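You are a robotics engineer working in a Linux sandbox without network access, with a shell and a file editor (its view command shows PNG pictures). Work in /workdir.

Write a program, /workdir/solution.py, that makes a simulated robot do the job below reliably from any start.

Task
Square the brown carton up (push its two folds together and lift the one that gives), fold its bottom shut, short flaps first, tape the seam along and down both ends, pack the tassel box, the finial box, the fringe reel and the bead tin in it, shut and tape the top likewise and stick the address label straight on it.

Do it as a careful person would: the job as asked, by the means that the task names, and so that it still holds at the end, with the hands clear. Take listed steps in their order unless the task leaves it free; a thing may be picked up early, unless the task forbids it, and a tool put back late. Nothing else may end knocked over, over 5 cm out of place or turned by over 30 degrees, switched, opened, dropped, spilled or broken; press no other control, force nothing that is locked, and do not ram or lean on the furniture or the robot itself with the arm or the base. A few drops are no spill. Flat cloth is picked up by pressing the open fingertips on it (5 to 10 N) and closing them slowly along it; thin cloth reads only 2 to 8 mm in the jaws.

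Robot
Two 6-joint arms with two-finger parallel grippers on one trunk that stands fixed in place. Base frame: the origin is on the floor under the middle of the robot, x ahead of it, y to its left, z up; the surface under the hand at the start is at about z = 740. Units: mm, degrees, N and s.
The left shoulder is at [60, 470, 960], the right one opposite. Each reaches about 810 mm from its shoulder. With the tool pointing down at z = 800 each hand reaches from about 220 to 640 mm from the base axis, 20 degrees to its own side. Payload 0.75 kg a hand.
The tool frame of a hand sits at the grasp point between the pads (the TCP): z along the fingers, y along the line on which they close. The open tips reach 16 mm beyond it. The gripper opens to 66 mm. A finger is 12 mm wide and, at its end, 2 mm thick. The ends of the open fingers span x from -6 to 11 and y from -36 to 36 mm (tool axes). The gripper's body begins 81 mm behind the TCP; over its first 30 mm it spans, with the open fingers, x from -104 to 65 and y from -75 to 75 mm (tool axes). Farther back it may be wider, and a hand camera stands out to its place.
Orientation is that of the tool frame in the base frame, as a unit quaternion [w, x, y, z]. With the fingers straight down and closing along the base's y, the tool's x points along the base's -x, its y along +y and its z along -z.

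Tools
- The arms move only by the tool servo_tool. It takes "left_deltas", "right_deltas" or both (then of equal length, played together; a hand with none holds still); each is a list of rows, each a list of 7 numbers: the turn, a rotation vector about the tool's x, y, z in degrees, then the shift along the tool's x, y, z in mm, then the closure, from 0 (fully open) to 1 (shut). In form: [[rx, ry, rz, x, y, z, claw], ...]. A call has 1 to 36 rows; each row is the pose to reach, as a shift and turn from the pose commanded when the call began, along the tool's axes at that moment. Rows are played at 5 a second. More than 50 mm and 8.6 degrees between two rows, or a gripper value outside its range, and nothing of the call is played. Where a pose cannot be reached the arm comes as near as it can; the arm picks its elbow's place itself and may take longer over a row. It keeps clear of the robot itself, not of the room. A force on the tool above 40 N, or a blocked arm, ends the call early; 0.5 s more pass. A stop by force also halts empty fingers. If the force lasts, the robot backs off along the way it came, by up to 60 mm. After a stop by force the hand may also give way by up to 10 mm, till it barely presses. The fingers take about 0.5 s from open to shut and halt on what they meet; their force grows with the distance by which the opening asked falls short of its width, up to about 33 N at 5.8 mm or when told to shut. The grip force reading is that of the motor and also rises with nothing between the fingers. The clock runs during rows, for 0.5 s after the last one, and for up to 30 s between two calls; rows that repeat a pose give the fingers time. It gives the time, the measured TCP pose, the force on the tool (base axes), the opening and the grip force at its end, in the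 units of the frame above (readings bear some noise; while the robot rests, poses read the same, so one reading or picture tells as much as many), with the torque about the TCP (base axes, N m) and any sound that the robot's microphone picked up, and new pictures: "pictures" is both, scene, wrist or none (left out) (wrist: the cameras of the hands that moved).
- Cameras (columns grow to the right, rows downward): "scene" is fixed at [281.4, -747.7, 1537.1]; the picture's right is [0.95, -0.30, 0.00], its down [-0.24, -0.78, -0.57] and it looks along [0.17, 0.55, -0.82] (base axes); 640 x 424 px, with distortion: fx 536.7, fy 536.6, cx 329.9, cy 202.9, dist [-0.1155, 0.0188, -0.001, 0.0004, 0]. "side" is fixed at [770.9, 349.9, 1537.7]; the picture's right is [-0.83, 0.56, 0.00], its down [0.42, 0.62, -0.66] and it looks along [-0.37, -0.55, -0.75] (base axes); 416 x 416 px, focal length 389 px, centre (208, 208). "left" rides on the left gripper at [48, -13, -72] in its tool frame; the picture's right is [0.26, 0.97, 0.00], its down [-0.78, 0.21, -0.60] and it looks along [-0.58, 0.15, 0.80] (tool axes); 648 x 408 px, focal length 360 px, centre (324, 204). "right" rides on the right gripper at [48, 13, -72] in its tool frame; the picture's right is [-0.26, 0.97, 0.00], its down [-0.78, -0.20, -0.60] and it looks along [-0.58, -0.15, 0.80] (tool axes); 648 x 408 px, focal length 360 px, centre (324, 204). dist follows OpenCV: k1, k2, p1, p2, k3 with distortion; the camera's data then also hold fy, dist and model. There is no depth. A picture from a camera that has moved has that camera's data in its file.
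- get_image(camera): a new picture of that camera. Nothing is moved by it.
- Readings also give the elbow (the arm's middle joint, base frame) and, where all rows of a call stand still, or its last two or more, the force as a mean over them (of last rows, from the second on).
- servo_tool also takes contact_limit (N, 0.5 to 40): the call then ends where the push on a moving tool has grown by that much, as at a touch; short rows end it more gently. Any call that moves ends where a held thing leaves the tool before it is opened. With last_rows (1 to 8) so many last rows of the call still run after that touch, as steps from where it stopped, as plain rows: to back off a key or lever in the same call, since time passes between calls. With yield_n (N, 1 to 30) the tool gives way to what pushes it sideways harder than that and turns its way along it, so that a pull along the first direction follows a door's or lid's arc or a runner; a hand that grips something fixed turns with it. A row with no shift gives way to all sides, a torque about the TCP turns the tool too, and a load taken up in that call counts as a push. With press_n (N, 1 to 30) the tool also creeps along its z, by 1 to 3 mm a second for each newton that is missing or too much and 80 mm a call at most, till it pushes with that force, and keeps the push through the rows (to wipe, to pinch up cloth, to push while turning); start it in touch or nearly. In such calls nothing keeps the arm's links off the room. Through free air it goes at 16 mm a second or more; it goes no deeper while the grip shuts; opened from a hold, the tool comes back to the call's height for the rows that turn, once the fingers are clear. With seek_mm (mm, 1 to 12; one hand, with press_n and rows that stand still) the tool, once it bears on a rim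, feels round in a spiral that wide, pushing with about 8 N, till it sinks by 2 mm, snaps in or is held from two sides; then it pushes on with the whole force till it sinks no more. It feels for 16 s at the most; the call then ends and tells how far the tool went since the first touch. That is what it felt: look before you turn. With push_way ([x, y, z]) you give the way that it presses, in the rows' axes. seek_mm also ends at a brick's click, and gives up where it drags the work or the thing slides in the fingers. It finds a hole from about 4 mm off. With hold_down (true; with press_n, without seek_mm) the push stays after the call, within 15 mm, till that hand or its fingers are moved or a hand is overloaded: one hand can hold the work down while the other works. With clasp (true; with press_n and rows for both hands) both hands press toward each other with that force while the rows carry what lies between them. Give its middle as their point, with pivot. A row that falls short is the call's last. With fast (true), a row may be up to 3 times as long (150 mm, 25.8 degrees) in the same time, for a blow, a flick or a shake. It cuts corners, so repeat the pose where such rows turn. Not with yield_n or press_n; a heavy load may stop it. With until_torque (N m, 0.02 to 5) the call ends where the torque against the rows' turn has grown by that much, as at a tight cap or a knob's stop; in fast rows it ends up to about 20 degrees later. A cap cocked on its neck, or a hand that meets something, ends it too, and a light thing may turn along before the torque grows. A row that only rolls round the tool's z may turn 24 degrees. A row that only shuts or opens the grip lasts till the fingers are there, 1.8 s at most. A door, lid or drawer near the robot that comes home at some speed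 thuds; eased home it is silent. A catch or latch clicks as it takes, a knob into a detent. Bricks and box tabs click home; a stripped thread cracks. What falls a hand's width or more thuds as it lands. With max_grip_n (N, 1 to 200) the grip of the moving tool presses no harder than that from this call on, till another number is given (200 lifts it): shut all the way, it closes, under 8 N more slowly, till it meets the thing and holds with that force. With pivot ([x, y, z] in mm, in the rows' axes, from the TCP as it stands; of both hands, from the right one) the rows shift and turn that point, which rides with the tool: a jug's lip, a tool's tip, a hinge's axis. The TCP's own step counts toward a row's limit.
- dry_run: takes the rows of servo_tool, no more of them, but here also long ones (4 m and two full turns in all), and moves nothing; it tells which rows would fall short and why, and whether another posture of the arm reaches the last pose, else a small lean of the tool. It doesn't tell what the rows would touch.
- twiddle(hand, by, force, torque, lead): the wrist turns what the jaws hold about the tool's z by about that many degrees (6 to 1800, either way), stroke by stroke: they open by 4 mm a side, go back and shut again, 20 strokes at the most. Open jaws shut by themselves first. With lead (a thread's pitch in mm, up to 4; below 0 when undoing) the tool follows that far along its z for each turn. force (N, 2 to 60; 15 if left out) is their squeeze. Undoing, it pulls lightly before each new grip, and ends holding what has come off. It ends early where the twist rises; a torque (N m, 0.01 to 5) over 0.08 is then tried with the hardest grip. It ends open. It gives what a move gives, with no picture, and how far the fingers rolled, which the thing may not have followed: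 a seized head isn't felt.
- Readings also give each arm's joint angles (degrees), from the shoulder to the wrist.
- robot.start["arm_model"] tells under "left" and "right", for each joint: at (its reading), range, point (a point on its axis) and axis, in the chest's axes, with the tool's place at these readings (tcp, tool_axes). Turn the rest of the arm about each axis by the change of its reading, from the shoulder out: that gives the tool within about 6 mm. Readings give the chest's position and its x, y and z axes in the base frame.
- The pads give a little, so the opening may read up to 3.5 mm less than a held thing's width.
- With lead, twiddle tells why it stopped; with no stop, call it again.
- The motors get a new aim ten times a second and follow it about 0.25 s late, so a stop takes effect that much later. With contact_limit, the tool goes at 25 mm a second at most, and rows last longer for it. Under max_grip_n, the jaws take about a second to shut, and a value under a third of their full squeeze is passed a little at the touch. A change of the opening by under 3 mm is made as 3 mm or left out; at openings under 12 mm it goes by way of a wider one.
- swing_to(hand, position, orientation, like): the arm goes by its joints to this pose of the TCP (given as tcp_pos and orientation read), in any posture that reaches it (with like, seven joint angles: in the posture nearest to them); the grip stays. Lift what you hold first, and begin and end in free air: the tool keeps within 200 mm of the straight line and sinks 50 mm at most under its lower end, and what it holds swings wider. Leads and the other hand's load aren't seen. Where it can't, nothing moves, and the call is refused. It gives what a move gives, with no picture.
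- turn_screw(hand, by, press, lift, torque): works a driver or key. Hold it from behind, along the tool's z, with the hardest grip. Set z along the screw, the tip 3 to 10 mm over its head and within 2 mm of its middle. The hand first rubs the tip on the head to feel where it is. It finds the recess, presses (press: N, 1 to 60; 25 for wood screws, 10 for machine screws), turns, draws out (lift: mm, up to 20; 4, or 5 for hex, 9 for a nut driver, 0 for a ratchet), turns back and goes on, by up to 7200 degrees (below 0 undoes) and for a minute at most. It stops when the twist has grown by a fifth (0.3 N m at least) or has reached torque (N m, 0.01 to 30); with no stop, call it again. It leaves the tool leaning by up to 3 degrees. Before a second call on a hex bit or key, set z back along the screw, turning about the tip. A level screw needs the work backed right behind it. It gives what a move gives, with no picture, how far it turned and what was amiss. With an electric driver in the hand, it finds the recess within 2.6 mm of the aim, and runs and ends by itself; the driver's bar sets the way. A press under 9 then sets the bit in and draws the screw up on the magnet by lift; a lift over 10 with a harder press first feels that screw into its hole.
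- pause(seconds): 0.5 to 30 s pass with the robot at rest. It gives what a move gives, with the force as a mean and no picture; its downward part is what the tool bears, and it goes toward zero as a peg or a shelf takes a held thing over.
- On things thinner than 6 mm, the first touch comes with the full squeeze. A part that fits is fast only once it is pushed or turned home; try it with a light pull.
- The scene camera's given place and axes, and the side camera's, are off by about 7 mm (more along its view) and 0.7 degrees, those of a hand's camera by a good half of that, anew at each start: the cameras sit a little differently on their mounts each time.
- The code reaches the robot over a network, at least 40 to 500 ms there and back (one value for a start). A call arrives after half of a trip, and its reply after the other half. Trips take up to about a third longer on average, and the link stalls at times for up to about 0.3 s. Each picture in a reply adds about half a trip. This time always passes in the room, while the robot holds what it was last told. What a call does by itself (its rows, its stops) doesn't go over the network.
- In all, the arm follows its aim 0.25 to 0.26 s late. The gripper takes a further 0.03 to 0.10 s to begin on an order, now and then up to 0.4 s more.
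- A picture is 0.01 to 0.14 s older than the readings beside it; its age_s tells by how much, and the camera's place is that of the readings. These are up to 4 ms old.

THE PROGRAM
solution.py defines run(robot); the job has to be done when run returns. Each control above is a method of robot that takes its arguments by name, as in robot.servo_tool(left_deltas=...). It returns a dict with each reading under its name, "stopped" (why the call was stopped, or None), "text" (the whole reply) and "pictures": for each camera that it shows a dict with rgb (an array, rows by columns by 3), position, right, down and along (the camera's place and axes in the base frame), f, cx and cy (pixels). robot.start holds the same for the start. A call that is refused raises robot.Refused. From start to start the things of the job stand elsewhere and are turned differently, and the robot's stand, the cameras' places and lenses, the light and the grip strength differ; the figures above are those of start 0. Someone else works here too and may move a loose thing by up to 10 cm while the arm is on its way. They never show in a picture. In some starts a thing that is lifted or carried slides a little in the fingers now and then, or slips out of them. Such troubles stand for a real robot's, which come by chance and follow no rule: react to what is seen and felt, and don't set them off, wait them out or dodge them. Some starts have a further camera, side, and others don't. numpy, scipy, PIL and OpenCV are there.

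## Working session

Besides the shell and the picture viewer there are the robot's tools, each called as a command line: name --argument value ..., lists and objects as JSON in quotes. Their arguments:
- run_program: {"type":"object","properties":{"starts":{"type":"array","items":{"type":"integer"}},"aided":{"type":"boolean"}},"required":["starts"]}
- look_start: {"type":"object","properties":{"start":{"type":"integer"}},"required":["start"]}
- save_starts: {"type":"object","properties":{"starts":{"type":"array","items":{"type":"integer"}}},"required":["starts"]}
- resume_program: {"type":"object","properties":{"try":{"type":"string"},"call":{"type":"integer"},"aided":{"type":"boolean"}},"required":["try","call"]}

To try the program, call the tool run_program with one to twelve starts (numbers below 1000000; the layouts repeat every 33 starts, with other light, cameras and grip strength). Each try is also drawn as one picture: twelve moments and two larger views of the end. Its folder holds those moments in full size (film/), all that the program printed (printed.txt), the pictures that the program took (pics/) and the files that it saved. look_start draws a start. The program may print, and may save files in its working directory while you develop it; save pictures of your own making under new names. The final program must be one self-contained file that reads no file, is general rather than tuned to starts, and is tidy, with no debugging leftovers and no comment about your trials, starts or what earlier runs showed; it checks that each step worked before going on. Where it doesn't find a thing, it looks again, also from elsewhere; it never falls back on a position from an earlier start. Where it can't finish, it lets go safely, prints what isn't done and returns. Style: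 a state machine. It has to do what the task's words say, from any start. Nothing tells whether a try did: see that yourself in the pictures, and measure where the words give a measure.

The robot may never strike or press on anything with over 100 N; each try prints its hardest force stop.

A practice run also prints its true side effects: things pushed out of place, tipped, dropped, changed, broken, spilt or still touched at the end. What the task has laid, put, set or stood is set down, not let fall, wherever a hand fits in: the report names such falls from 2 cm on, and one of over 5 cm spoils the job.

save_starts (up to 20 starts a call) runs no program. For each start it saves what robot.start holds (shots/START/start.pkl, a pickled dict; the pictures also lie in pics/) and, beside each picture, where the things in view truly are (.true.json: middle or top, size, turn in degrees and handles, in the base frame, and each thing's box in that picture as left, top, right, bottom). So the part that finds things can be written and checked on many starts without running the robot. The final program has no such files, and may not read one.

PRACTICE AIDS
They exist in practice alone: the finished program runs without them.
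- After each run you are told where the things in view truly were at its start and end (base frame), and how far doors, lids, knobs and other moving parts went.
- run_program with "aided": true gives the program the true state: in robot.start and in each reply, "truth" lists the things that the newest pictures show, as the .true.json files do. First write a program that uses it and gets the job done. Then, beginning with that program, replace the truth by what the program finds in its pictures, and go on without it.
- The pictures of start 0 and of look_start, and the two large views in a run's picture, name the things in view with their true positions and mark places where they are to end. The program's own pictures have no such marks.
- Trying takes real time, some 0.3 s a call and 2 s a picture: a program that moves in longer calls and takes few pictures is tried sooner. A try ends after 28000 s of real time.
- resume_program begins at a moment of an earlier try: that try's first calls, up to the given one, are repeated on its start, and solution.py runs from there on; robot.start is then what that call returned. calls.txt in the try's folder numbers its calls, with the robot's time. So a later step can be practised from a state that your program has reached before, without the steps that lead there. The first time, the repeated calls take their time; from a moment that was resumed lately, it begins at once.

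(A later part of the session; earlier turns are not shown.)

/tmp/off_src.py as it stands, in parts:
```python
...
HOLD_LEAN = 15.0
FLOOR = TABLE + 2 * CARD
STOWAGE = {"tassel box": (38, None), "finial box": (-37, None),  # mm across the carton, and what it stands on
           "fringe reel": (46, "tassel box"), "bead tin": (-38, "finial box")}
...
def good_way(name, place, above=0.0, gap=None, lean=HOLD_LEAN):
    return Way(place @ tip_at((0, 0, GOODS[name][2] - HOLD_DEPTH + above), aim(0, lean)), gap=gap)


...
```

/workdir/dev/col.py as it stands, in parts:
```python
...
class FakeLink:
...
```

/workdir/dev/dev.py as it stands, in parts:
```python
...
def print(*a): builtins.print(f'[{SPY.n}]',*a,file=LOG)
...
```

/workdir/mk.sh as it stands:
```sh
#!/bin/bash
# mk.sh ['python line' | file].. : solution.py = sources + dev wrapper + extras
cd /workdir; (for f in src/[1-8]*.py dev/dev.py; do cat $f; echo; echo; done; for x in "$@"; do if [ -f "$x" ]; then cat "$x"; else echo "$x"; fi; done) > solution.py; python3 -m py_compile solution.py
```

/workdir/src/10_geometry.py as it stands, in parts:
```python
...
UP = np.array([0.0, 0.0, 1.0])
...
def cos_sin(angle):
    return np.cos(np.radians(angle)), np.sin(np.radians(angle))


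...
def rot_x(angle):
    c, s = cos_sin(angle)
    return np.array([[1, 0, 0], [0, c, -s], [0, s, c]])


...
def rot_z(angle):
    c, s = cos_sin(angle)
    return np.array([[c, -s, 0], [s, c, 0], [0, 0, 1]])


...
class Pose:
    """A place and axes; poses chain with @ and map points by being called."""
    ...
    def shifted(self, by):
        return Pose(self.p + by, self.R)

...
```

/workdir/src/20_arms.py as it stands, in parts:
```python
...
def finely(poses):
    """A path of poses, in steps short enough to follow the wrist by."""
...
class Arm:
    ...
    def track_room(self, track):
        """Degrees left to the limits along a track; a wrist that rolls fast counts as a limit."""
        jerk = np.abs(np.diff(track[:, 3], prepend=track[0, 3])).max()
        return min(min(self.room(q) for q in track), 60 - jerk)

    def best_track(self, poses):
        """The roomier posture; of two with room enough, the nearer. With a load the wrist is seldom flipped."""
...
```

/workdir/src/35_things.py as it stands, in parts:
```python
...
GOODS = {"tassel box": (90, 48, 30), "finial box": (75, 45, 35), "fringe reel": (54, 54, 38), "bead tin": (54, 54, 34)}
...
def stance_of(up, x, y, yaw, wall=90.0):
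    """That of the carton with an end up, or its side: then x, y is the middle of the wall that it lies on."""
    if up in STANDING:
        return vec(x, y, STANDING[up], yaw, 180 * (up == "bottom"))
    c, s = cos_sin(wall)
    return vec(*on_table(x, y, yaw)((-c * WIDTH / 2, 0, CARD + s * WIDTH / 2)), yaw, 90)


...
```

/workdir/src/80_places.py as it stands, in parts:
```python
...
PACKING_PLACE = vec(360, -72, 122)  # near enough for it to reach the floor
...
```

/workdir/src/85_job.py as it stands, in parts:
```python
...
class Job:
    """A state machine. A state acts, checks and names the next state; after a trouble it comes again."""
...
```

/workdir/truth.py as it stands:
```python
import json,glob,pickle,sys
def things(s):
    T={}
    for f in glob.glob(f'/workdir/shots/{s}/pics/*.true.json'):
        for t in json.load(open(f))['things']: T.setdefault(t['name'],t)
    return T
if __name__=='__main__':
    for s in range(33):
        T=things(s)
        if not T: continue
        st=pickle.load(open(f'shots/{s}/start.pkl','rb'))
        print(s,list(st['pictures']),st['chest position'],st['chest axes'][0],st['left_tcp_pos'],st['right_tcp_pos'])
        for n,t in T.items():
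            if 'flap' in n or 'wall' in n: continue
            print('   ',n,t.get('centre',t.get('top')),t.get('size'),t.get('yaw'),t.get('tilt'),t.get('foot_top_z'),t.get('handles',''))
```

```bash
cd /workdir; cat dev/dev.py; cat dry.py | head -80; grep -n "stow" dry.py
```

```text
# ---------------------------------------------------------------- dev wrapper (not part of the final program)
import pickle, glob, sys, traceback, builtins, time as _time
np.set_printoptions(precision=1,suppress=True,linewidth=200)
LOG=open('log.txt','a',buffering=1); REC=open('moves.pkl','ab',buffering=0)
def print(*a): builtins.print(f'[{SPY.n}]',*a,file=LOG)
TN={'label':'address label','carton':'brown carton','tape gun':'red tape gun',**{g:g for g in GOODS}}
STACK=[]; CFG=dict(fallback=False,stop=None,peek=True,calls=650,real=6000); T0=_time.time()
class Spy:
    def __init__(s,r): s.r=r; s.start=r.start; s.Refused=r.Refused; s.n=s.moved=0; s.t=0; s.truth={}; s.when={}; s.see(r.start)
    def see(s,r):
        s.t=r.get('time',s.t)
        if r.get('pictures'):
            T={t['name']:t for t in r.get('truth',[])}; I=T.get('brown carton inside')
            if I and 'brown carton' not in T:
                x,y,z=I['top']; h=heading(I['yaw']+90)
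                for z0,k,zf,tilt in ((828.5,45,742,0),(748,86.75,792,90),(921,-86.75,876,90)):
                    if abs(z-z0)<2.6: T['brown carton']=dict(centre=[x+k*h[0],y+k*h[1],zf],yaw=I['yaw'],tilt=tilt)
            for n,t in T.items(): s.truth[n]=t; s.when[n]=s.n
    def __getattr__(s,k):
        def f(**kw):
            s.n+=1
            if s.n>CFG['calls'] or _time.time()-T0>CFG['real']: print('LIMIT'); raise Stop
            try: r=getattr(s.r,k)(**kw)
            except s.Refused as e: print('   REFUSED',k,str(e)[:200]); raise
            s.see(r); s.last=r
            if k!='get_image': s.moved=s.n
            ex=[l for l in r['text'].split('\n') if not l.startswith(('time','left_','right_','chest','right joints','left joints','stops so far','taken'))]
            if ex: print('   !',STACK[-1:],[e[:150] for e in ex])
            return r
        return f
    def fresh(s): return {n:t for n,t in s.truth.items() if s.when.get(n,1e9)>=s.moved}
def keyed(fn):
    f=globals()[fn]
    def g(*a):
        l=f(*a); l.key=(fn,*a); return l
    globals()[fn]=g
keyed('lying_look'); keyed('sheet_look'); keyed('standing_look')
for _n,_l in LOOKS.items(): _l.key=('LOOKS',_n)
def look_of(k): return LOOKS[k[1]] if k[0]=='LOOKS' else globals()[k[0]](*k[1:])
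class Pk(pickle.Pickler):
    def persistent_id(s,o):
        if isinstance(o,Look): return ('look',o.key)
        if isinstance(o,Spy): return ('spy',)
        if isinstance(o,Shot): return ('none',)
        if isinstance(o,type) and globals().get(o.__name__) is o and o.__module__==Pose.__module__: return ('cls',o.__name__)
class Unpk(pickle.Unpickler):
    def persistent_load(s,k): return look_of(k[1]) if k[0]=='look' else SPY if k[0]=='spy' else None if k[0]=='none' else globals()[k[1]]
def true_carton(T):
    "(kind, x, y, yaw, wall, upper flaps by name)"
    F=T.get('brown carton')
    if not F: return None
    now={''.join(w[0] for w in n[13:].replace(' flap','').split()):t['now'] for n,t in T.items() if 'now' in t and n.startswith('brown')}
    wall=now.get('lw',now.get('rw',90)); yaw=wrap(F['yaw']+180-90)+90
    if F['tilt']<20: return 'lying',*F['centre'][:2],yaw,wall,now
    if abs(F['tilt']-90)>15: return 'tilted',*F['centre'][:2],yaw,wall,now
    end='bottom' if F['centre'][2]>835 else 'top'; c,s=cos_sin(wall)
    p=on_table(*F['centre'][:2],yaw)((-c*85,(s*85+1.75)*(1 if end=='top' else -1),0))
    return end,*p[:2].round(1).tolist(),yaw,wall,now
def say_carton(T):
    c=true_carton(T)
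    return '? '+str(T.get('brown carton left wall',{}).get('now')) if not c else f'{c[0]} {c[1]:.0f} {c[2]:.0f} {c[3]:.0f} z{T["brown carton"]["centre"][2]:.0f} t{T["brown carton"]["tilt"]} '+' '.join(f'{k}={v:.0f}' for k,v in sorted(c[5].items()) if k not in('bw','rw'))
def true_thing(name,T):
    if name=='carton':
        c=true_carton(T)
        if not c or c[0]=='tilted': return None
        if c[0]=='lying': t=Thing(lying_look(c[4],1),*c[1:4]); return t
        e=c[0][0]; f=[c[5].get(k+e,45) for k in 'flbr']; t=Thing(standing_look(c[0],(f[1]+f[3])/2,f[0],f[2]),*c[1:4]); return t
    u=T.get(TN[name])
    return u and Thing(LOOKS[name],*u['centre'][:2],wrap(u['yaw']+90*(name=='label')) if len(LOOKS[name].yaws)>1 else 0)
def off_truth(name,thing,T):
    u=true_thing(name,T)
    if not u or not thing: return u,None
    d=thing.values[:3]-u.values[:3]-(T.get('gauge') or {}).get('d',0); d[2]=wrap(d[2],180 if 'box' in name else 360)
    return u,d
_snap=snap
def snap(robot,arm):
    shot=_snap(robot,arm); shot.n=SPY.n; o=robot.other(arm); p=dict(SPY.last['pictures'][arm.name]); p.pop('rgb')
    pickle.dump(('shot',SPY.n,arm.name,arm.read,arm.errors.copy(),p,o.balls(o.read),SPY.fresh()),REC); return shot
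_see=Scene.see
def see(s,name,shots,looks=None):
    exp=s[name].values.copy() if name in s.things else None; t0=_time.process_time()
    pickle.dump(('see',SPY.n,name,[h.n for h in shots],[l.key for l in looks or [LOOKS[name]]],exp,{n:(t.look.key,t.values.copy()) for n,t in s.things.items() if n!=name}),REC)
    ok=_see(s,name,shots,looks); T=SPY.fresh(); u,d=off_truth(name,s[name] if ok else None,T)
    print(f'   see {name}',s[name].values if ok else 'NOT FOUND','off',d,f'cpu{_time.process_time()-t0:.1f}',say_carton(T) if name=='carton' else '')
    if u and (d is None or np.abs(d).max()>9 or len(u.values)!=len(s[name].values)):
        print('   VISION FAIL',name,u.values)
        if CFG['fallback']: s.note(name,u); return True
    return ok
Scene.see=see
_calibrate=calibrate
def calibrate(shots,arms):
    t0=_time.process_time(); seen=_calibrate(shots,arms)
    print(f'   calibrated cpu{_time.process_time()-t0:.0f}',{n:off_truth(n,t,SPY.truth)[1] for n,t in seen.items()}); pickle.dump({**{TN[n]:dict(centre=list(t.values[:2]),yaw=t.values[2]-{'carton':180,'label':90}.get(n,0)) for n,t in seen.items()},**SPY.truth},open('truth0.pkl','wb'))
    if 'brown carton' in SPY.truth: SPY.truth['gauge']=dict(d=off_truth('carton',seen['carton'],SPY.truth)[1])
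    return seen
_move=Robot.move
def move(s,*legs,**kw):
    n0=SPY.n
    try: return _move(s,*legs,**kw)
    finally: pickle.dump(('move',SPY.n,tuple(STACK),sys._getframe(1).f_lineno,{h:dict(tip=a.pose((0,0,TIP)),goal=a.goal,lag=a.pose(a.point)-a.aimed(a.point),turn=rotvec_of(a.pose.R@a.aimed.R.T),F=a.force,push=a.push,gap=a.gap,q=a.read) for h,a in s.arms.items()}),REC)
Robot.move=move
def peek(tag):
    if CFG['peek']:
        for c in ('scene','side'):
            if c in SPY.start.get('pictures',{}) or CFG.get('side'): SPY.get_image(camera=c)
        print(f'   after {tag}:',say_carton(SPY.fresh()))
def traced(owner,fn,look=False):
    f=getattr(owner,fn) if owner else globals()[fn]
    def g(*a,**k):
        STACK.append(fn)
        try: return f(*a,**k)
        finally:
            STACK.pop()
            if look: peek(fn)
    setattr(owner,fn,g) if owner else globals().__setitem__(fn,g)
for _f in 'drag_carton start_folds square_carton turn_carton slide_carton fold_short_flaps fold_long_flaps tape_seam stow take_label stick_label'.split(): traced(None,_f,True)
def with_shot(fn,opening):
    f=globals()[fn]
    def g(robot,*a):
        r=f(robot,*a)
        if CFG['peek']:
            if opening: robot.set_gap(robot.left,OPENING)
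            snap(robot,robot.right); snap(robot,robot.left); print('   extra shot after',fn)
        return r
    globals()[fn]=g
for _f in 'take_gun feel_handle return_gun hover_over_gun look_from hold_down'.split(): traced(None,_f)
for _f in 'hover pick put'.split(): traced(Hold,_f)
class Stop(Exception): pass
def told(fn):
    f=globals()[fn]
    def g(*a):
        r=f(*a); print('   ',fn,r); return r
    globals()[fn]=g
told('is_shut'); told('tape_share'); told('fold_short_flaps'); told('tape_seam'); told('feel_handle'); told('show_label')
def stated(name):
    f=getattr(Job,name)
    def g(s):
        print(f'== {name} {s.end} t={SPY.t:.0f}')
        if CFG['stop'] in ((name,s.end),name): raise Stop
        Pk(open(f'ck{SPY.n}.pkl','wb')).dump((s,name,SPY.n,SPY.truth,SPY.when)); builtins.print(SPY.n,SPY.t,name,file=open('ck.txt','a'))
        return f(s)
    g.__name__=name; setattr(Job,name,g)
_names=[n for n in Job.__dict__]
for _n in _names[_names.index('survey'):]:
    if callable(getattr(Job,_n)) and not _n.startswith('_'): stated(_n)
def run(robot):
    global SPY
    SPY=Spy(robot)
    try:
        if robot.start.get('time',1)>0.5:
            C=[]
            for l in open('/workdir/dev/resume.txt'):
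                r,n=l.split(); C+=[(abs(float(x.split()[1])-SPY.t),r,n) for x in open(f'/workdir/runs/{r}/ck.txt') if x.split()[0]==n]
            _,r,n=min(C); CFG['side']=bool(glob.glob(f'/workdir/runs/{r}/pics/*side.png'))
            job,name,SPY.n,SPY.truth,SPY.when=Unpk(open(f'/workdir/runs/{r}/ck{n}.pkl','rb')).load(); print('resumed',r,n)
            for k,v in Job(type('L',(),{'start':pickle.load(open('/workdir/shots/0/start.pkl','rb'))})).__dict__.items(): job.__dict__.setdefault(k,v)
            if 'experiment' in globals(): return experiment(job)
            if CFG.get('relook'): job.doubts=job.doubts or [job.scene['carton'].look]
            job.survey=getattr(job,CFG.get('state',name))
        else: job=Job(SPY)
        job.run()
        print(f'END t={SPY.t:.0f}',say_carton(SPY.truth))
    except Stop: print('STOPPED')
    except Exception: print('CRASH',traceback.format_exc()[-900:])
# dry.py [starts..] : the whole job offline, kinematic, with the truth for vision; prints the least clearances of each step
import sys
exec(open('/workdir/dev/off.py').read()); exec(open('/workdir/dev/col.py').read())
from truth import things
TABLES=pickle.load(open('/workdir/dev/tables.pkl','rb'))
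LAY=pickle.load(open('/workdir/dev/layouts.pkl','rb')); TABLES.update({s:v[1] for s,v in LAY.items()})
def layout(s):
    if s in LAY: return dict(LAY[s][0])
    T=things(s)
    for f in sorted(glob.glob(f'/workdir/runs/*_start{s}/survey.pkl'))[-1:]: T={**T,**pickle.load(open(f,'rb'))[1]}
    for f in sorted(glob.glob(f'/workdir/runs/*_start{s}/truth0.pkl'))[-1:]: T={**T,**pickle.load(open(f,'rb'))}
    L={n:vec(*T[t]['centre'][:2],wrap(T[t]['yaw']+{'carton':180,'label':90}.get(n,0))) for n,t in TN.items() if t in T}
    L.setdefault('carton',vec(L['label'][0]-100,L['label'][1]-250,90))
    L.setdefault('tape gun',vec(*on_table(*L['carton'])((-400,-30,0))[:2],5))
    return L
_sample=sample; SAMPLE=lambda im,*a,**k:np.ones(3) if im is None else _sample(im,*a,**k)
LIMIT=3; VERBOSE='-v' in sys.argv
def dry(s):
    g=globals(); L=layout(s); job=Job(FakeLink(s)); r=job.robot; d=Dry(r); g['D']=d; d.scene=job.scene; out=[]
    g['snap']=lambda *a:type('S',(),{'shows':lambda *a:True,'tinted':lambda *a:None,'project':lambda *a:None})(); g['is_shut']=lambda *a:True; g['tape_share']=lambda *a:1; g['locate']=lambda sh,l,o,e:Thing(l[0],*e); g['sample']=SAMPLE; g['print']=lambda *a:0 if 'is done' in a[0] else __builtins__.print(*a)
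    g['feel_handle']=lambda *a:0
    g['calibrate']=lambda *a:{n:Thing(LOOKS[n],*v) for n,v in L.items()}
    def table(*a):
        if s in TABLES: return TABLES[s]
        P=np.array(list(L.values())); x=max(185,min(290,P[1:,0].min()-45)); return (MAP[...,0]>x)&(MAP[...,1]<max(P[:,1].max()+130,300))
    g['table_in']=table
    job.scene.see=lambda name,shots,looks=None:(looks and job.scene.note(name,Thing(looks[0],*job.scene[name].values[:3]))) or True
    def watch(fn,skip=(),grip=None):
        meth=fn in('hover','pick','put'); f=ORIG.setdefault(fn,getattr(Hold,fn) if meth else g[fn])
        def w(*a,**k):
            old=d.skip; nm=a[0].name if meth else a[1] if fn=='stow' else ''; d.skip=set(skip)|{nm}
            if fn=='pick': d.grip=GOODS[nm][1]
            if fn=='take_gun': d.grip=22
            f0=len(d.frames)
            try: res=f(*a,**k)
            finally:
                t=d.take(LIMIT); d.skip=old
                if t or VERBOSE: out.append(f'{fn} {nm[:4]}@{f0}-{len(d.frames)} {t}')
            if fn=='take_gun': d.gun=GUN_GRIP
            if fn=='tape_seam': res=True
            if fn in('put','stow','return_gun'): d.grip=None
            if fn=='put': parks.append((nm[:4],a[0].arm.name[0],int(a[0].lean),*a[1].p[:2].round().astype(int).tolist()))
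            if fn=='drag_carton': parks.append(('drag',*np.round(res).astype(int).tolist()))
            return res
        setattr(Hold,fn,w) if meth else g.__setitem__(fn,w)
    parks=[]; SWINGS=r.swing
    def sw(arm,q):
        if arm.held and q[4]*arm.goal[4]<0: out.append(f'FLIP with load {arm.held:.1f} {arm.goal.round()} {q.round()}')
        SWINGS(arm,q)
    r.swing=sw
    for fn in ('look_from','show_label','hover','pick','put','hover_over_gun','return_gun'): watch(fn)
    for fn in ('drag_carton','start_folds','square_carton','turn_carton','slide_carton','fold_short_flaps','fold_long_flaps','tape_seam','stow','stick_label'): watch(fn,['carton'])
    watch('take_gun',['tape gun']); watch('take_label',['label'])
    job.recover=lambda:(_ for _ in ()).throw(SystemExit)
    t0=time.time()
    try: job.run()
    except SystemExit: pass
    p=job.plan
    print(f'#{s} {"" if d.rows>2500 else "INCOMPLETE"} {d.rows/5:.0f}s {d.calls}c cpu{time.time()-t0:.0f} open',p.opening.round(),'E',p.closing[:2],'turn',p.turning[:2],parks)
    for o in out: print('     ',o)
    sys.stdout.flush(); return job,d
ORIG={}
if __name__=='__main__':
    A=sys.argv[1:]; idx=[int(a[1:]) for a in A if a[0]=='@']
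    for s in [int(a) for a in A if a.isdigit()]: job,d=dry(s)
    if idx: draw([d.frames[i] for i in idx])
31:            old=d.skip; nm=a[0].name if meth else a[1] if fn=='stow' else ''; d.skip=set(skip)|{nm}
41:            if fn in('put','stow','return_gun'): d.grip=None
52:    for fn in ('drag_carton','start_folds','square_carton','turn_carton','slide_carton','fold_short_flaps','fold_long_flaps','tape_seam','stow','stick_label'): watch(fn,['carton'])
```

```bash
cd /workdir; ./mk.sh "CFG['peek']=False"; python3 dry.py 3 | cut -c1-200; cat > /tmp/t.py <<'EOF'
exec(open('/workdir/dev/off.py').read())
job=Job(FakeLink(0)); r=job.robot; arm=r.left
for name,(across,tilt,under) in STOWAGE.items():
  out=[]
  for d in ((0,0,0),(15,15,8),(15,-15,8),(-15,15,-8),(15,-15,-8),(-15,-15,8),(-15,15,8),(15,15,-8)):
    stance=stance_of('top',*(PACKING_PLACE+d))
    floor = Pose((*stance[:2], FLOOR), rot_z(stance[3] + 180))
    level = (GOODS[under][2] if under else 0) + GOODS[name][1] / 2 * cos_sin(abs(tilt))[1]
    place = floor @ Pose((0, across, level), rot_x(tilt))
    way=lambda above: good_way(name, place.shifted(above * UP), lean=HOLD_LEAN + above * 0.07)
    col=[way(a).pose for a in np.linspace(215-level,-2,6)]
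    tr=arm.best_track(finely(col)); out.append((round(arm.track_room(tr)),round(np.abs(tr[:,4]).min())))
  print(name,out)
EOF
python3 /tmp/t.py
```

```text
#3  708s 254c cpu22 open [ 384. -195.  107.] E [ 382. -152.] turn [ 388. -150.] [('tass', 'l', 15, 395, 198), ('frin', 'l', 15, 300, 242), ('bead', 'l', 15, 485, 240), ('fini', 'l', 15, 418, 298)]
      slide_carton @128-130 l.cam/label:2Traceback (most recent call last):
  File "/tmp/t.py", line 2, in <module>
    job=Job(FakeLink(0)); r=job.robot; arm=r.left
            ^^^^^^^^
NameError: name 'FakeLink' is not defined
```

```bash
cd /workdir; sed -i "1s#.*#exec(open('/workdir/dev/off.py').read()); exec(open('/workdir/dev/col.py').read())#" /tmp/t.py; python3 /tmp/t.py; cat dev/resume.txt; cat runs/081_start75/ck.txt | grep pack | tr '\n' ';'
```

```text
tassel box [(11, 55), (12, 58), (3, 64), (17, 48), (7, 55), (7, 63), (15, 57), (14, 49)]
finial box [(13, 53), (15, 49), (8, 54), (16, 53), (5, 61), (12, 50), (18, 45), (13, 57)]
fringe reel [(14, 61), (14, 65), (4, 72), (21, 53), (10, 60), (9, 70), (17, 64), (18, 54)]
bead tin [(16, 57), (18, 53), (11, 59), (20, 57), (8, 67), (15, 54), (22, 50), (16, 61)]
079_start49 331
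079_start89 334
214 552.0 pack;229 599.8 pack;242 629.9 pack;255 657.7 pack;268 686.0 pack;
```

run_program --starts '[80,84,85,86,87,88,90,91,92,93,94,96]'

```text
start 80: the program ran to its end; ended at 855 s after 362 calls; force stops 0; side effects: none; picture: runs/082_start80/film.png
truly, at the start (base frame, mm): brown carton middle [402.0, -228.0, 742.0], turned -81.0 degrees; tassel box middle [303.0, -23.0, 755.0], turned -83.0 degrees; brown carton inside top [358.0, -236.0, 828.0], turned -81.0 degrees; finial box middle [299.0, 90.0, 757.0], turned -127.0 degrees; fringe reel middle [419.0, -32.0, 759.0], turned 16.0 degrees; bead tin middle [392.0, 109.0, 757.0], turned -77.0 degrees; address label middle [541.0, 40.0, 815.0], turned -122.0 degrees; brown carton back wall middle [430.0, -396.0, 752.0], turned to 178.0 degrees (shut 90.0, open 0.0); brown carton back bottom flap middle [337.0, -411.0, 752.0], turned to 0.0 degrees (shut 90.0, open 0.0); brown carton back top flap middle [522.0, -381.0, 752.0], turned to 0.0 degrees (shut 90.0, open 0.0); label feeder middle [563.0, 26.0, 777.0], turned -122.0 degrees; brown carton front bottom flap middle [310.0, -244.0, 742.0], turned to 0.0 degrees (shut 90.0, open 0.0); red tape gun middle [487.0, -588.0, 769.0], turned 29.0 degrees; brown carton left wall middle [396.0, -194.0, 749.0], turned to 2.0 degrees (shut 90.0, open 0.0); brown carton front top flap middle [495.0, -213.0, 742.0], turned to 0.0 degrees (shut 90.0, open 0.0); brown carton left bottom flap middle [308.0, -208.0, 749.0], turned to 0.0 degrees (shut 90.0, open 0.0)
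truly, at the end (base frame, mm): brown carton middle [458.0, -102.0, 792.0], turned -46.0 degrees; tassel box middle [421.0, -134.0, 762.0], turned -46.0 degrees; brown carton inside top [396.0, -163.0, 748.0], turned -46.0 degrees; finial box middle [369.0, -191.0, 763.0], turned -46.0 degrees; bead tin middle [369.0, -190.0, 797.0], turned -31.0 degrees; address label middle [416.0, -124.0, 845.0], turned -135.0 degrees; brown carton right top flap middle [451.0, -217.0, 839.0], turned to 90.0 degrees (shut 90.0, open 0.0); brown carton back top flap middle [363.0, -191.0, 843.0], turned to 90.2 degrees (shut 90.0, open 0.0); red tape gun middle [490.0, -589.0, 769.0], turned 29.0 degrees; brown carton right wall middle [480.0, -249.0, 792.0], turned to 91.0 degrees (shut 90.0, open 0.0); brown carton back wall middle [332.0, -221.0, 792.0], turned to 89.0 degrees (shut 90.0, open 0.0); brown carton front top flap middle [427.0, -132.0, 843.0], turned to 90.3 degrees (shut 90.0, open 0.0); brown carton left top flap middle [339.0, -106.0, 838.0], turned to 91.0 degrees (shut 90.0, open 0.0); brown carton back bottom flap middle [363.0, -191.0, 742.0], turned to 90.0 degrees (shut 90.0, open 0.0)
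truly, parts that move: brown carton back wall turns from 90 (shut) to 0 (open) degrees: 178 at the start, 45 to 178 on the way, 89 at the end; brown carton back bottom flap turns from 90 (shut) to 0 (open) degrees: 0 at the start, 0 to 90.3 on the way, 90 at the end; brown carton back top flap turns from 90 (shut) to 0 (open) degrees: 0 at the start, -4.4 to 90.3 on the way, 90.2 at the end; brown carton front bottom flap turns from 90 (shut) to 0 (open) degrees: 0 at the start, 0 to 90.3 on the way, 90 at the end; brown carton left wall turns from 90 (shut) to 0 (open) degrees: 2 at the start, 2 to 135 on the way, 91 at the end; brown carton front top flap turns from 90 (shut) to 0 (open) degrees: 0 at the start, 0 to 90.3 on the way, 90.3 at the end; brown carton left bottom flap turns from 90 (shut) to 0 (open) degrees: 0 at the start, 0 to 167.3 on the way, 89.7 at the end; brown carton left top flap turns from 90 (shut) to 0 (open) degrees: 0 at the start, 0 to 166.7 on the way, 91 at the end

start 84: the program ran to its end; ended at 806 s after 346 calls; force stops 0; side effects: none; picture: runs/082_start84/film.png
truly, at the start (base frame, mm): brown carton middle [435.0, -115.0, 742.0], turned -90.0 degrees; tassel box middle [305.0, 103.0, 755.0], turned 164.0 degrees; brown carton inside top [390.0, -115.0, 828.0], turned -90.0 degrees; finial box middle [437.0, 223.0, 757.0], turned -154.0 degrees; fringe reel middle [431.0, 52.0, 759.0], turned 13.0 degrees; bead tin middle [343.0, 252.0, 757.0], turned -142.0 degrees; address label middle [540.0, 130.0, 815.0], turned -90.0 degrees; brown carton left bottom flap middle [345.0, -80.0, 749.0], turned to 0.0 degrees (shut 90.0, open 0.0); brown carton front bottom flap middle [341.0, -115.0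, 742.0], turned to 0.0 degrees (shut 90.0, open 0.0); label feeder middle [566.0, 130.0, 777.0], turned -90.0 degrees; brown carton left wall middle [435.0, -80.0, 749.0], turned to 2.0 degrees (shut 90.0, open 0.0); brown carton back bottom flap middle [341.0, -285.0, 752.0], turned to 0.0 degrees (shut 90.0, open 0.0); brown carton back wall middle [435.0, -285.0, 752.0], turned to 178.0 degrees (shut 90.0, open 0.0); brown carton left top flap middle [525.0, -80.0, 749.0], turned to 0.0 degrees (shut 90.0, open 0.0); brown carton front top flap middle [529.0, -115.0, 742.0], turned to 0.0 degrees (shut 90.0, open 0.0); brown carton back top flap middle [529.0, -285.0, 752.0], turned to 0.0 degrees (shut 90.0, open 0.0)
truly, at the end (base frame, mm): brown carton middle [454.0, -97.0, 792.0], turned -45.0 degrees; tassel box middle [419.0, -129.0, 762.0], turned 134.0 degrees; brown carton inside top [392.0, -158.0, 748.0], turned -45.0 degrees; finial box middle [362.0, -186.0, 763.0], turned 132.0 degrees; fringe reel middle [423.0, -122.0, 796.0], turned 13.0 degrees; bead tin middle [366.0, -183.0, 797.0], turned -112.0 degrees; address label middle [409.0, -125.0, 845.0], turned -135.0 degrees; red tape gun middle [461.0, -536.0, 769.0], turned 5.0 degrees; brown carton right top flap middle [447.0, -212.0, 839.0], turned to 90.0 degrees (shut 90.0, open 0.0); brown carton back top flap middle [358.0, -186.0, 843.0], turned to 90.3 degrees (shut 90.0, open 0.0); brown carton right wall middle [477.0, -243.0, 792.0], turned to 91.4 degrees (shut 90.0, open 0.0); brown carton back wall middle [328.0, -216.0, 792.0], turned to 88.6 degrees (shut 90.0, open 0.0); brown carton front top flap middle [423.0, -127.0, 843.0], turned to 90.3 degrees (shut 90.0, open 0.0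); label feeder middle [566.0, 130.0, 777.0], turned -90.0 degrees; brown carton left top flap middle [334.0, -102.0, 838.0], turned to 91.4 degrees (shut 90.0, open 0.0); brown carton back bottom flap middle [358.0, -186.0, 742.0], turned to 90.0 degrees (shut 90.0, open 0.0)
truly, parts that move: brown carton left bottom flap turns from 90 (shut) to 0 (open) degrees: 0 at the start, 0 to 167.4 on the way, 89.7 at the end; brown carton front bottom flap turns from 90 (shut) to 0 (open) degrees: 0 at the start, 0 to 90.3 on the way, 90 at the end; brown carton left wall turns from 90 (shut) to 0 (open) degrees: 2 at the start, 2 to 135 on the way, 91.4 at the end; brown carton back bottom flap turns from 90 (shut) to 0 (open) degrees: 0 at the start, 0 to 90.3 on the way, 90 at the end; brown carton back wall turns from 90 (shut) to 0 (open) degrees: 178 at the start, 45 to 178 on the way, 88.6 at the end; brown carton left top flap turns from 90 (shut) to 0 (open) degrees: 0 at the start, 0 to 167.8 on the way, 91.4 at the end; brown carton front top flap turns from 90 (shut) to 0 (open) degrees: 0 at the start, 0 to 90.3 on the way, 90.3 at the end; brown carton back top flap turns from 90 (shut) to 0 (open) degrees: 0 at the start, -5 to 90.3 on the way, 90.3 at the end

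start 85: the program ran to its end; ended at 102 s after 63 calls; force stops 0; side effects: none; picture: runs/082_start85/film.png
truly, at the start (base frame, mm): brown carton middle [414.0, -144.0, 742.0], turned -70.0 degrees; tassel box middle [308.0, 151.0, 755.0], turned 73.0 degrees; brown carton inside top [372.0, -159.0, 828.0], turned -70.0 degrees; finial box middle [297.0, 273.0, 757.0], turned 95.0 degrees; fringe reel middle [405.0, 111.0, 759.0], turned 97.0 degrees; bead tin middle [457.0, 207.0, 757.0], turned -106.0 degrees; address label middle [568.0, 132.0, 815.0], turned -108.0 degrees; brown carton left bottom flap middle [318.0, -141.0, 749.0], turned to 0.0 degrees (shut 90.0, open 0.0); brown carton left wall middle [402.0, -111.0, 749.0], turned to 2.0 degrees (shut 90.0, open 0.0); brown carton front bottom flap middle [326.0, -176.0, 742.0], turned to 0.0 degrees (shut 90.0, open 0.0); brown carton left top flap middle [487.0, -80.0, 749.0], turned to 0.0 degrees (shut 90.0, open 0.0); brown carton front top flap middle [503.0, -112.0, 742.0], turned to 0.0 degrees (shut 90.0, open 0.0); brown carton back bottom flap middle [384.0, -335.0, 752.0], turned to 0.0 degrees (shut 90.0, open 0.0); brown carton back wall middle [472.0, -303.0, 752.0], turned to 178.0 degrees (shut 90.0, open 0.0); brown carton right bottom flap middle [400.0, -367.0, 745.0], turned to -0.0 degrees (shut 90.0, open 0.0); brown carton right wall middle [485.0, -336.0, 745.0], turned to 2.0 degrees (shut 90.0, open 0.0)
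truly, at the end (base frame, mm): brown carton middle [414.0, -144.0, 742.0], turned -70.0 degrees; tassel box middle [308.0, 151.0, 755.0], turned 73.0 degrees; brown carton inside top [372.0, -159.0, 828.0], turned -70.0 degrees; finial box middle [297.0, 273.0, 757.0], turned 95.0 degrees; fringe reel middle [405.0, 111.0, 759.0], turned 97.0 degrees; bead tin middle [457.0, 207.0, 757.0], turned -106.0 degrees; address label middle [568.0, 132.0, 815.0], turned -108.0 degrees; brown carton back bottom flap middle [384.0, -335.0, 752.0], turned to 0.0 degrees (shut 90.0, open 0.0); brown carton right bottom flap middle [400.0, -367.0, 745.0], turned to -0.0 degrees (shut 90.0, open 0.0); brown carton back wall middle [472.0, -303.0, 752.0], turned to 178.0 degrees (shut 90.0, open 0.0); brown carton right wall middle [485.0, -336.0, 745.0], turned to 2.0 degrees (shut 90.0, open 0.0); red tape gun middle [436.0, -531.0, 769.0], turned 4.0 degrees; brown carton front bottom flap middle [326.0, -176.0, 742.0], turned to 0.0 degrees (shut 90.0, open 0.0); brown carton left bottom flap middle [318.0, -141.0, 749.0], turned to 0.0 degrees (shut 90.0, open 0.0); brown carton back top flap middle [561.0, -271.0, 752.0], turned to 0.0 degrees (shut 90.0, open 0.0); brown carton left wall middle [402.0, -111.0, 749.0], turned to 2.0 degrees (shut 90.0, open 0.0)
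truly, parts that move: brown carton left bottom flap turns from 90 (shut) to 0 (open) degrees: 0 at the start, 0 to 0 on the way, 0 at the end; brown carton left wall turns from 90 (shut) to 0 (open) degrees: 2 at the start, 2 to 2 on the way, 2 at the end; brown carton front bottom flap turns from 90 (shut) to 0 (open) degrees: 0 at the start, 0 to 0 on the way, 0 at the end; brown carton left top flap turns from 90 (shut) to 0 (open) degrees: 0 at the start, 0 to 0 on the way, 0 at the end; brown carton front top flap turns from 90 (shut) to 0 (open) degrees: 0 at the start, 0 to 0 on the way, 0 at the end; brown carton back bottom flap turns from 90 (shut) to 0 (open) degrees: 0 at the start, 0 to 0 on the way, 0 at the end; brown carton back wall turns from 90 (shut) to 0 (open) degrees: 178 at the start, 178 to 178 on the way, 178 at the end; brown carton right bottom flap turns from 90 (shut) to 0 (open) degrees: -0 at the start, -0 to -0 on the way, -0 at the end

start 86: the program ran to its end; ended at 818 s after 339 calls; force stops 0; side effects: none; picture: runs/082_start86/film.png
truly, at the start (base frame, mm): brown carton middle [394.0, -109.0, 742.0], turned -94.0 degrees; tassel box middle [310.0, 131.0, 755.0], turned 99.0 degrees; brown carton inside top [349.0, -106.0, 828.0], turned -94.0 degrees; finial box middle [355.0, 305.0, 757.0], turned 37.0 degrees; fringe reel middle [401.0, 105.0, 759.0], turned -123.0 degrees; bead tin middle [222.0, 140.0, 757.0], turned 107.0 degrees; address label middle [522.0, 163.0, 815.0], turned -76.0 degrees; label feeder middle [548.0, 169.0, 777.0], turned -76.0 degrees; brown carton left bottom flap middle [306.0, -68.0, 749.0], turned to 0.0 degrees (shut 90.0, open 0.0); brown carton left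 wall middle [396.0, -74.0, 749.0], turned to 2.0 degrees (shut 90.0, open 0.0); brown carton front bottom flap middle [300.0, -103.0, 742.0], turned to 0.0 degrees (shut 90.0, open 0.0); brown carton left top flap middle [485.0, -79.0, 749.0], turned to 0.0 degrees (shut 90.0, open 0.0); brown carton front top flap middle [487.0, -114.0, 742.0], turned to 0.0 degrees (shut 90.0, open 0.0); brown carton back bottom flap middle [289.0, -272.0, 752.0], turned to 0.0 degrees (shut 90.0, open 0.0); brown carton back wall middle [383.0, -278.0, 752.0], turned to 178.0 degrees (shut 90.0, open 0.0); brown carton right bottom flap middle [291.0, -308.0, 745.0], turned to -0.0 degrees (shut 90.0, open 0.0)
truly, at the end (base frame, mm): brown carton middle [441.0, -82.0, 792.0], turned -45.0 degrees; tassel box middle [408.0, -116.0, 762.0], turned 131.0 degrees; brown carton inside top [380.0, -143.0, 748.0], turned -45.0 degrees; finial box middle [352.0, -169.0, 763.0], turned -45.0 degrees; fringe reel middle [411.0, -111.0, 796.0], turned -124.0 degrees; bead tin middle [344.0, -166.0, 797.0], turned -133.0 degrees; address label middle [398.0, -106.0, 845.0], turned -136.0 degrees; red tape gun middle [412.0, -494.0, 769.0], turned 26.0 degrees; brown carton right top flap middle [434.0, -197.0, 839.0], turned to 90.0 degrees (shut 90.0, open 0.0); brown carton back top flap middle [346.0, -171.0, 843.0], turned to 90.3 degrees (shut 90.0, open 0.0); label feeder middle [548.0, 169.0, 777.0], turned -76.0 degrees; brown carton right wall middle [464.0, -228.0, 792.0], turned to 91.4 degrees (shut 90.0, open 0.0); brown carton back wall middle [315.0, -201.0, 792.0], turned to 88.6 degrees (shut 90.0, open 0.0); brown carton front top flap middle [411.0, -112.0, 843.0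], turned to 90.3 degrees (shut 90.0, open 0.0); brown carton right bottom flap middle [434.0, -197.0, 745.0], turned to 89.7 degrees (shut 90.0, open 0.0); brown carton left top flap middle [322.0, -86.0, 838.0], turned to 91.4 degrees (shut 90.0, open 0.0)
truly, parts that move: brown carton left bottom flap turns from 90 (shut) to 0 (open) degrees: 0 at the start, 0 to 167.5 on the way, 89.7 at the end; brown carton left wall turns from 90 (shut) to 0 (open) degrees: 2 at the start, 2 to 135 on the way, 91.4 at the end; brown carton front bottom flap turns from 90 (shut) to 0 (open) degrees: 0 at the start, 0 to 90.3 on the way, 90 at the end; brown carton left top flap turns from 90 (shut) to 0 (open) degrees: 0 at the start, 0 to 167.2 on the way, 91.4 at the end; brown carton front top flap turns from 90 (shut) to 0 (open) degrees: 0 at the start, 0 to 90.3 on the way, 90.3 at the end; brown carton back bottom flap turns from 90 (shut) to 0 (open) degrees: 0 at the start, 0 to 90.3 on the way, 90 at the end; brown carton back wall turns from 90 (shut) to 0 (open) degrees: 178 at the start, 45 to 178 on the way, 88.6 at the end; brown carton right bottom flap turns from 90 (shut) to 0 (open) degrees: -0 at the start, -0 to 158.8 on the way, 89.7 at the end

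start 87: the program ran to its end; ended at 799 s after 333 calls; force stops 0; side effects: none; picture: runs/082_start87/film.png
truly, at the start (base frame, mm): brown carton middle [438.0, -93.0, 742.0], turned -85.0 degrees; tassel box middle [400.0, 104.0, 755.0], turned -61.0 degrees; brown carton inside top [394.0, -97.0, 828.0], turned -85.0 degrees; finial box middle [382.0, 303.0, 757.0], turned -83.0 degrees; fringe reel middle [528.0, 102.0, 759.0], turned -174.0 degrees; bead tin middle [487.0, 220.0, 757.0], turned 124.0 degrees; address label middle [598.0, 219.0, 815.0], turned -76.0 degrees; brown carton left bottom flap middle [345.0, -66.0, 749.0], turned to 0.0 degrees (shut 90.0, open 0.0); brown carton front bottom flap middle [345.0, -102.0, 742.0], turned to 0.0 degrees (shut 90.0, open 0.0); brown carton left wall middle [435.0, -58.0, 749.0], turned to 2.0 degrees (shut 90.0, open 0.0); brown carton left top flap middle [524.0, -50.0, 749.0], turned to 0.0 degrees (shut 90.0, open 0.0); brown carton back bottom flap middle [361.0, -271.0, 752.0], turned to 0.0 degrees (shut 90.0, open 0.0); brown carton front top flap middle [532.0, -84.0, 742.0], turned to 0.0 degrees (shut 90.0, open 0.0); brown carton back wall middle [454.0, -262.0, 752.0], turned to 178.0 degrees (shut 90.0, open 0.0); brown carton back top flap middle [548.0, -253.0, 752.0], turned to 0.0 degrees (shut 90.0, open 0.0); label feeder middle [624.0, 225.0, 777.0], turned -76.0 degrees
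truly, at the end (base frame, mm): brown carton middle [456.0, -91.0, 792.0], turned -42.0 degrees; tassel box middle [420.0, -127.0, 762.0], turned -45.0 degrees; brown carton inside top [398.0, -155.0, 748.0], turned -42.0 degrees; finial box middle [372.0, -182.0, 763.0], turned -42.0 degrees; fringe reel middle [430.0, -116.0, 796.0], turned -180.0 degrees; bead tin middle [372.0, -178.0, 797.0], turned 110.0 degrees; address label middle [413.0, -117.0, 845.0], turned -133.0 degrees; brown carton right top flap middle [455.0, -206.0, 839.0], turned to 90.0 degrees (shut 90.0, open 0.0); brown carton back top flap middle [365.0, -184.0, 843.0], turned to 90.3 degrees (shut 90.0, open 0.0); red tape gun middle [541.0, -457.0, 769.0], turned 13.0 degrees; brown carton back wall middle [336.0, -216.0, 792.0], turned to 88.6 degrees (shut 90.0, open 0.0); brown carton right wall middle [486.0, -236.0, 792.0], turned to 91.4 degrees (shut 90.0, open 0.0); label feeder middle [624.0, 225.0, 777.0], turned -76.0 degrees; brown carton front top flap middle [427.0, -123.0, 843.0], turned to 90.3 degrees (shut 90.0, open 0.0); brown carton left top flap middle [337.0, -101.0, 838.0], turned to 91.2 degrees (shut 90.0, open 0.0); brown carton back bottom flap middle [365.0, -184.0, 742.0], turned to 90.0 degrees (shut 90.0, open 0.0)
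truly, parts that move: brown carton left bottom flap turns from 90 (shut) to 0 (open) degrees: 0 at the start, 0 to 167.9 on the way, 89.7 at the end; brown carton front bottom flap turns from 90 (shut) to 0 (open) degrees: 0 at the start, 0 to 90.3 on the way, 90 at the end; brown carton left wall turns from 90 (shut) to 0 (open) degrees: 2 at the start, 2 to 135 on the way, 91.4 at the end; brown carton left top flap turns from 90 (shut) to 0 (open) degrees: 0 at the start, 0 to 167.7 on the way, 91.2 at the end; brown carton back bottom flap turns from 90 (shut) to 0 (open) degrees: 0 at the start, 0 to 90.3 on the way, 90 at the end; brown carton front top flap turns from 90 (shut) to 0 (open) degrees: 0 at the start, 0 to 90.3 on the way, 90.3 at the end; brown carton back wall turns from 90 (shut) to 0 (open) degrees: 178 at the start, 45 to 178 on the way, 88.6 at the end; brown carton back top flap turns from 90 (shut) to 0 (open) degrees: 0 at the start, -4.7 to 90.3 on the way, 90.3 at the end

start 88: the program ran to its end; ended at 889 s after 374 calls; force stops 0; side effects: none; picture: runs/082_start88/film.png
truly, at the start (base frame, mm): brown carton middle [488.0, -203.0, 742.0], turned -90.0 degrees; tassel box middle [344.0, 185.0, 755.0], turned -87.0 degrees; brown carton inside top [444.0, -203.0, 828.0], turned -90.0 degrees; finial box middle [306.0, -26.0, 757.0], turned -134.0 degrees; fringe reel middle [427.0, 155.0, 759.0], turned 146.0 degrees; bead tin middle [440.0, -11.0, 757.0], turned -25.0 degrees; address label middle [552.0, 68.0, 815.0], turned -64.0 degrees; brown carton back bottom flap middle [395.0, -373.0, 752.0], turned to 0.0 degrees (shut 90.0, open 0.0); brown carton back wall middle [489.0, -373.0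, 752.0], turned to 178.0 degrees (shut 90.0, open 0.0); brown carton front bottom flap middle [395.0, -203.0, 742.0], turned to 0.0 degrees (shut 90.0, open 0.0); brown carton left bottom flap middle [398.0, -168.0, 749.0], turned to 0.0 degrees (shut 90.0, open 0.0); brown carton left wall middle [488.0, -168.0, 749.0], turned to 2.0 degrees (shut 90.0, open 0.0); brown carton right bottom flap middle [399.0, -408.0, 745.0], turned to -0.0 degrees (shut 90.0, open 0.0); label feeder middle [575.0, 79.0, 777.0], turned -64.0 degrees; brown carton back top flap middle [583.0, -373.0, 752.0], turned to 0.0 degrees (shut 90.0, open 0.0); brown carton front top flap middle [582.0, -203.0, 742.0], turned to 0.0 degrees (shut 90.0, open 0.0)
truly, at the end (base frame, mm): brown carton middle [455.0, -144.0, 792.0], turned -50.0 degrees; tassel box middle [417.0, -177.0, 762.0], turned -50.0 degrees; brown carton inside top [389.0, -200.0, 748.0], turned -50.0 degrees; finial box middle [360.0, -225.0, 763.0], turned -49.0 degrees; fringe reel middle [424.0, -167.0, 796.0], turned 142.0 degrees; bead tin middle [360.0, -221.0, 797.0], turned -30.0 degrees; address label middle [413.0, -163.0, 845.0], turned -140.0 degrees; red tape gun middle [445.0, -559.0, 769.0], turned -9.0 degrees; brown carton right top flap middle [439.0, -258.0, 839.0], turned to 90.0 degrees (shut 90.0, open 0.0); brown carton back top flap middle [353.0, -225.0, 843.0], turned to 90.3 degrees (shut 90.0, open 0.0); brown carton right wall middle [466.0, -291.0, 792.0], turned to 91.4 degrees (shut 90.0, open 0.0); brown carton back wall middle [320.0, -253.0, 792.0], turned to 88.6 degrees (shut 90.0, open 0.0); brown carton front top flap middle [422.0, -172.0, 843.0], turned to 90.3 degrees (shut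 90.0, open 0.0); brown carton left top flap middle [336.0, -139.0, 838.0], turned to 91.4 degrees (shut 90.0, open 0.0); brown carton back bottom flap middle [353.0, -225.0, 742.0], turned to 90.0 degrees (shut 90.0, open 0.0)
truly, parts that move: brown carton back bottom flap turns from 90 (shut) to 0 (open) degrees: 0 at the start, 0 to 90.3 on the way, 90 at the end; brown carton back wall turns from 90 (shut) to 0 (open) degrees: 178 at the start, 45 to 178 on the way, 88.6 at the end; brown carton front bottom flap turns from 90 (shut) to 0 (open) degrees: 0 at the start, 0 to 90.3 on the way, 90 at the end; brown carton left bottom flap turns from 90 (shut) to 0 (open) degrees: 0 at the start, 0 to 167.5 on the way, 89.7 at the end; brown carton left wall turns from 90 (shut) to 0 (open) degrees: 2 at the start, 2 to 135 on the way, 91.4 at the end; brown carton right bottom flap turns from 90 (shut) to 0 (open) degrees: -0 at the start, -0 to 159.4 on the way, 89.7 at the end; brown carton back top flap turns from 90 (shut) to 0 (open) degrees: 0 at the start, -3.3 to 90.3 on the way, 90.3 at the end; brown carton front top flap turns from 90 (shut) to 0 (open) degrees: 0 at the start, 0 to 90.3 on the way, 90.3 at the end

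start 90: the program ran to its end; ended at 1076 s after 421 calls; force stops 0; side effects: none; picture: runs/082_start90/film.png
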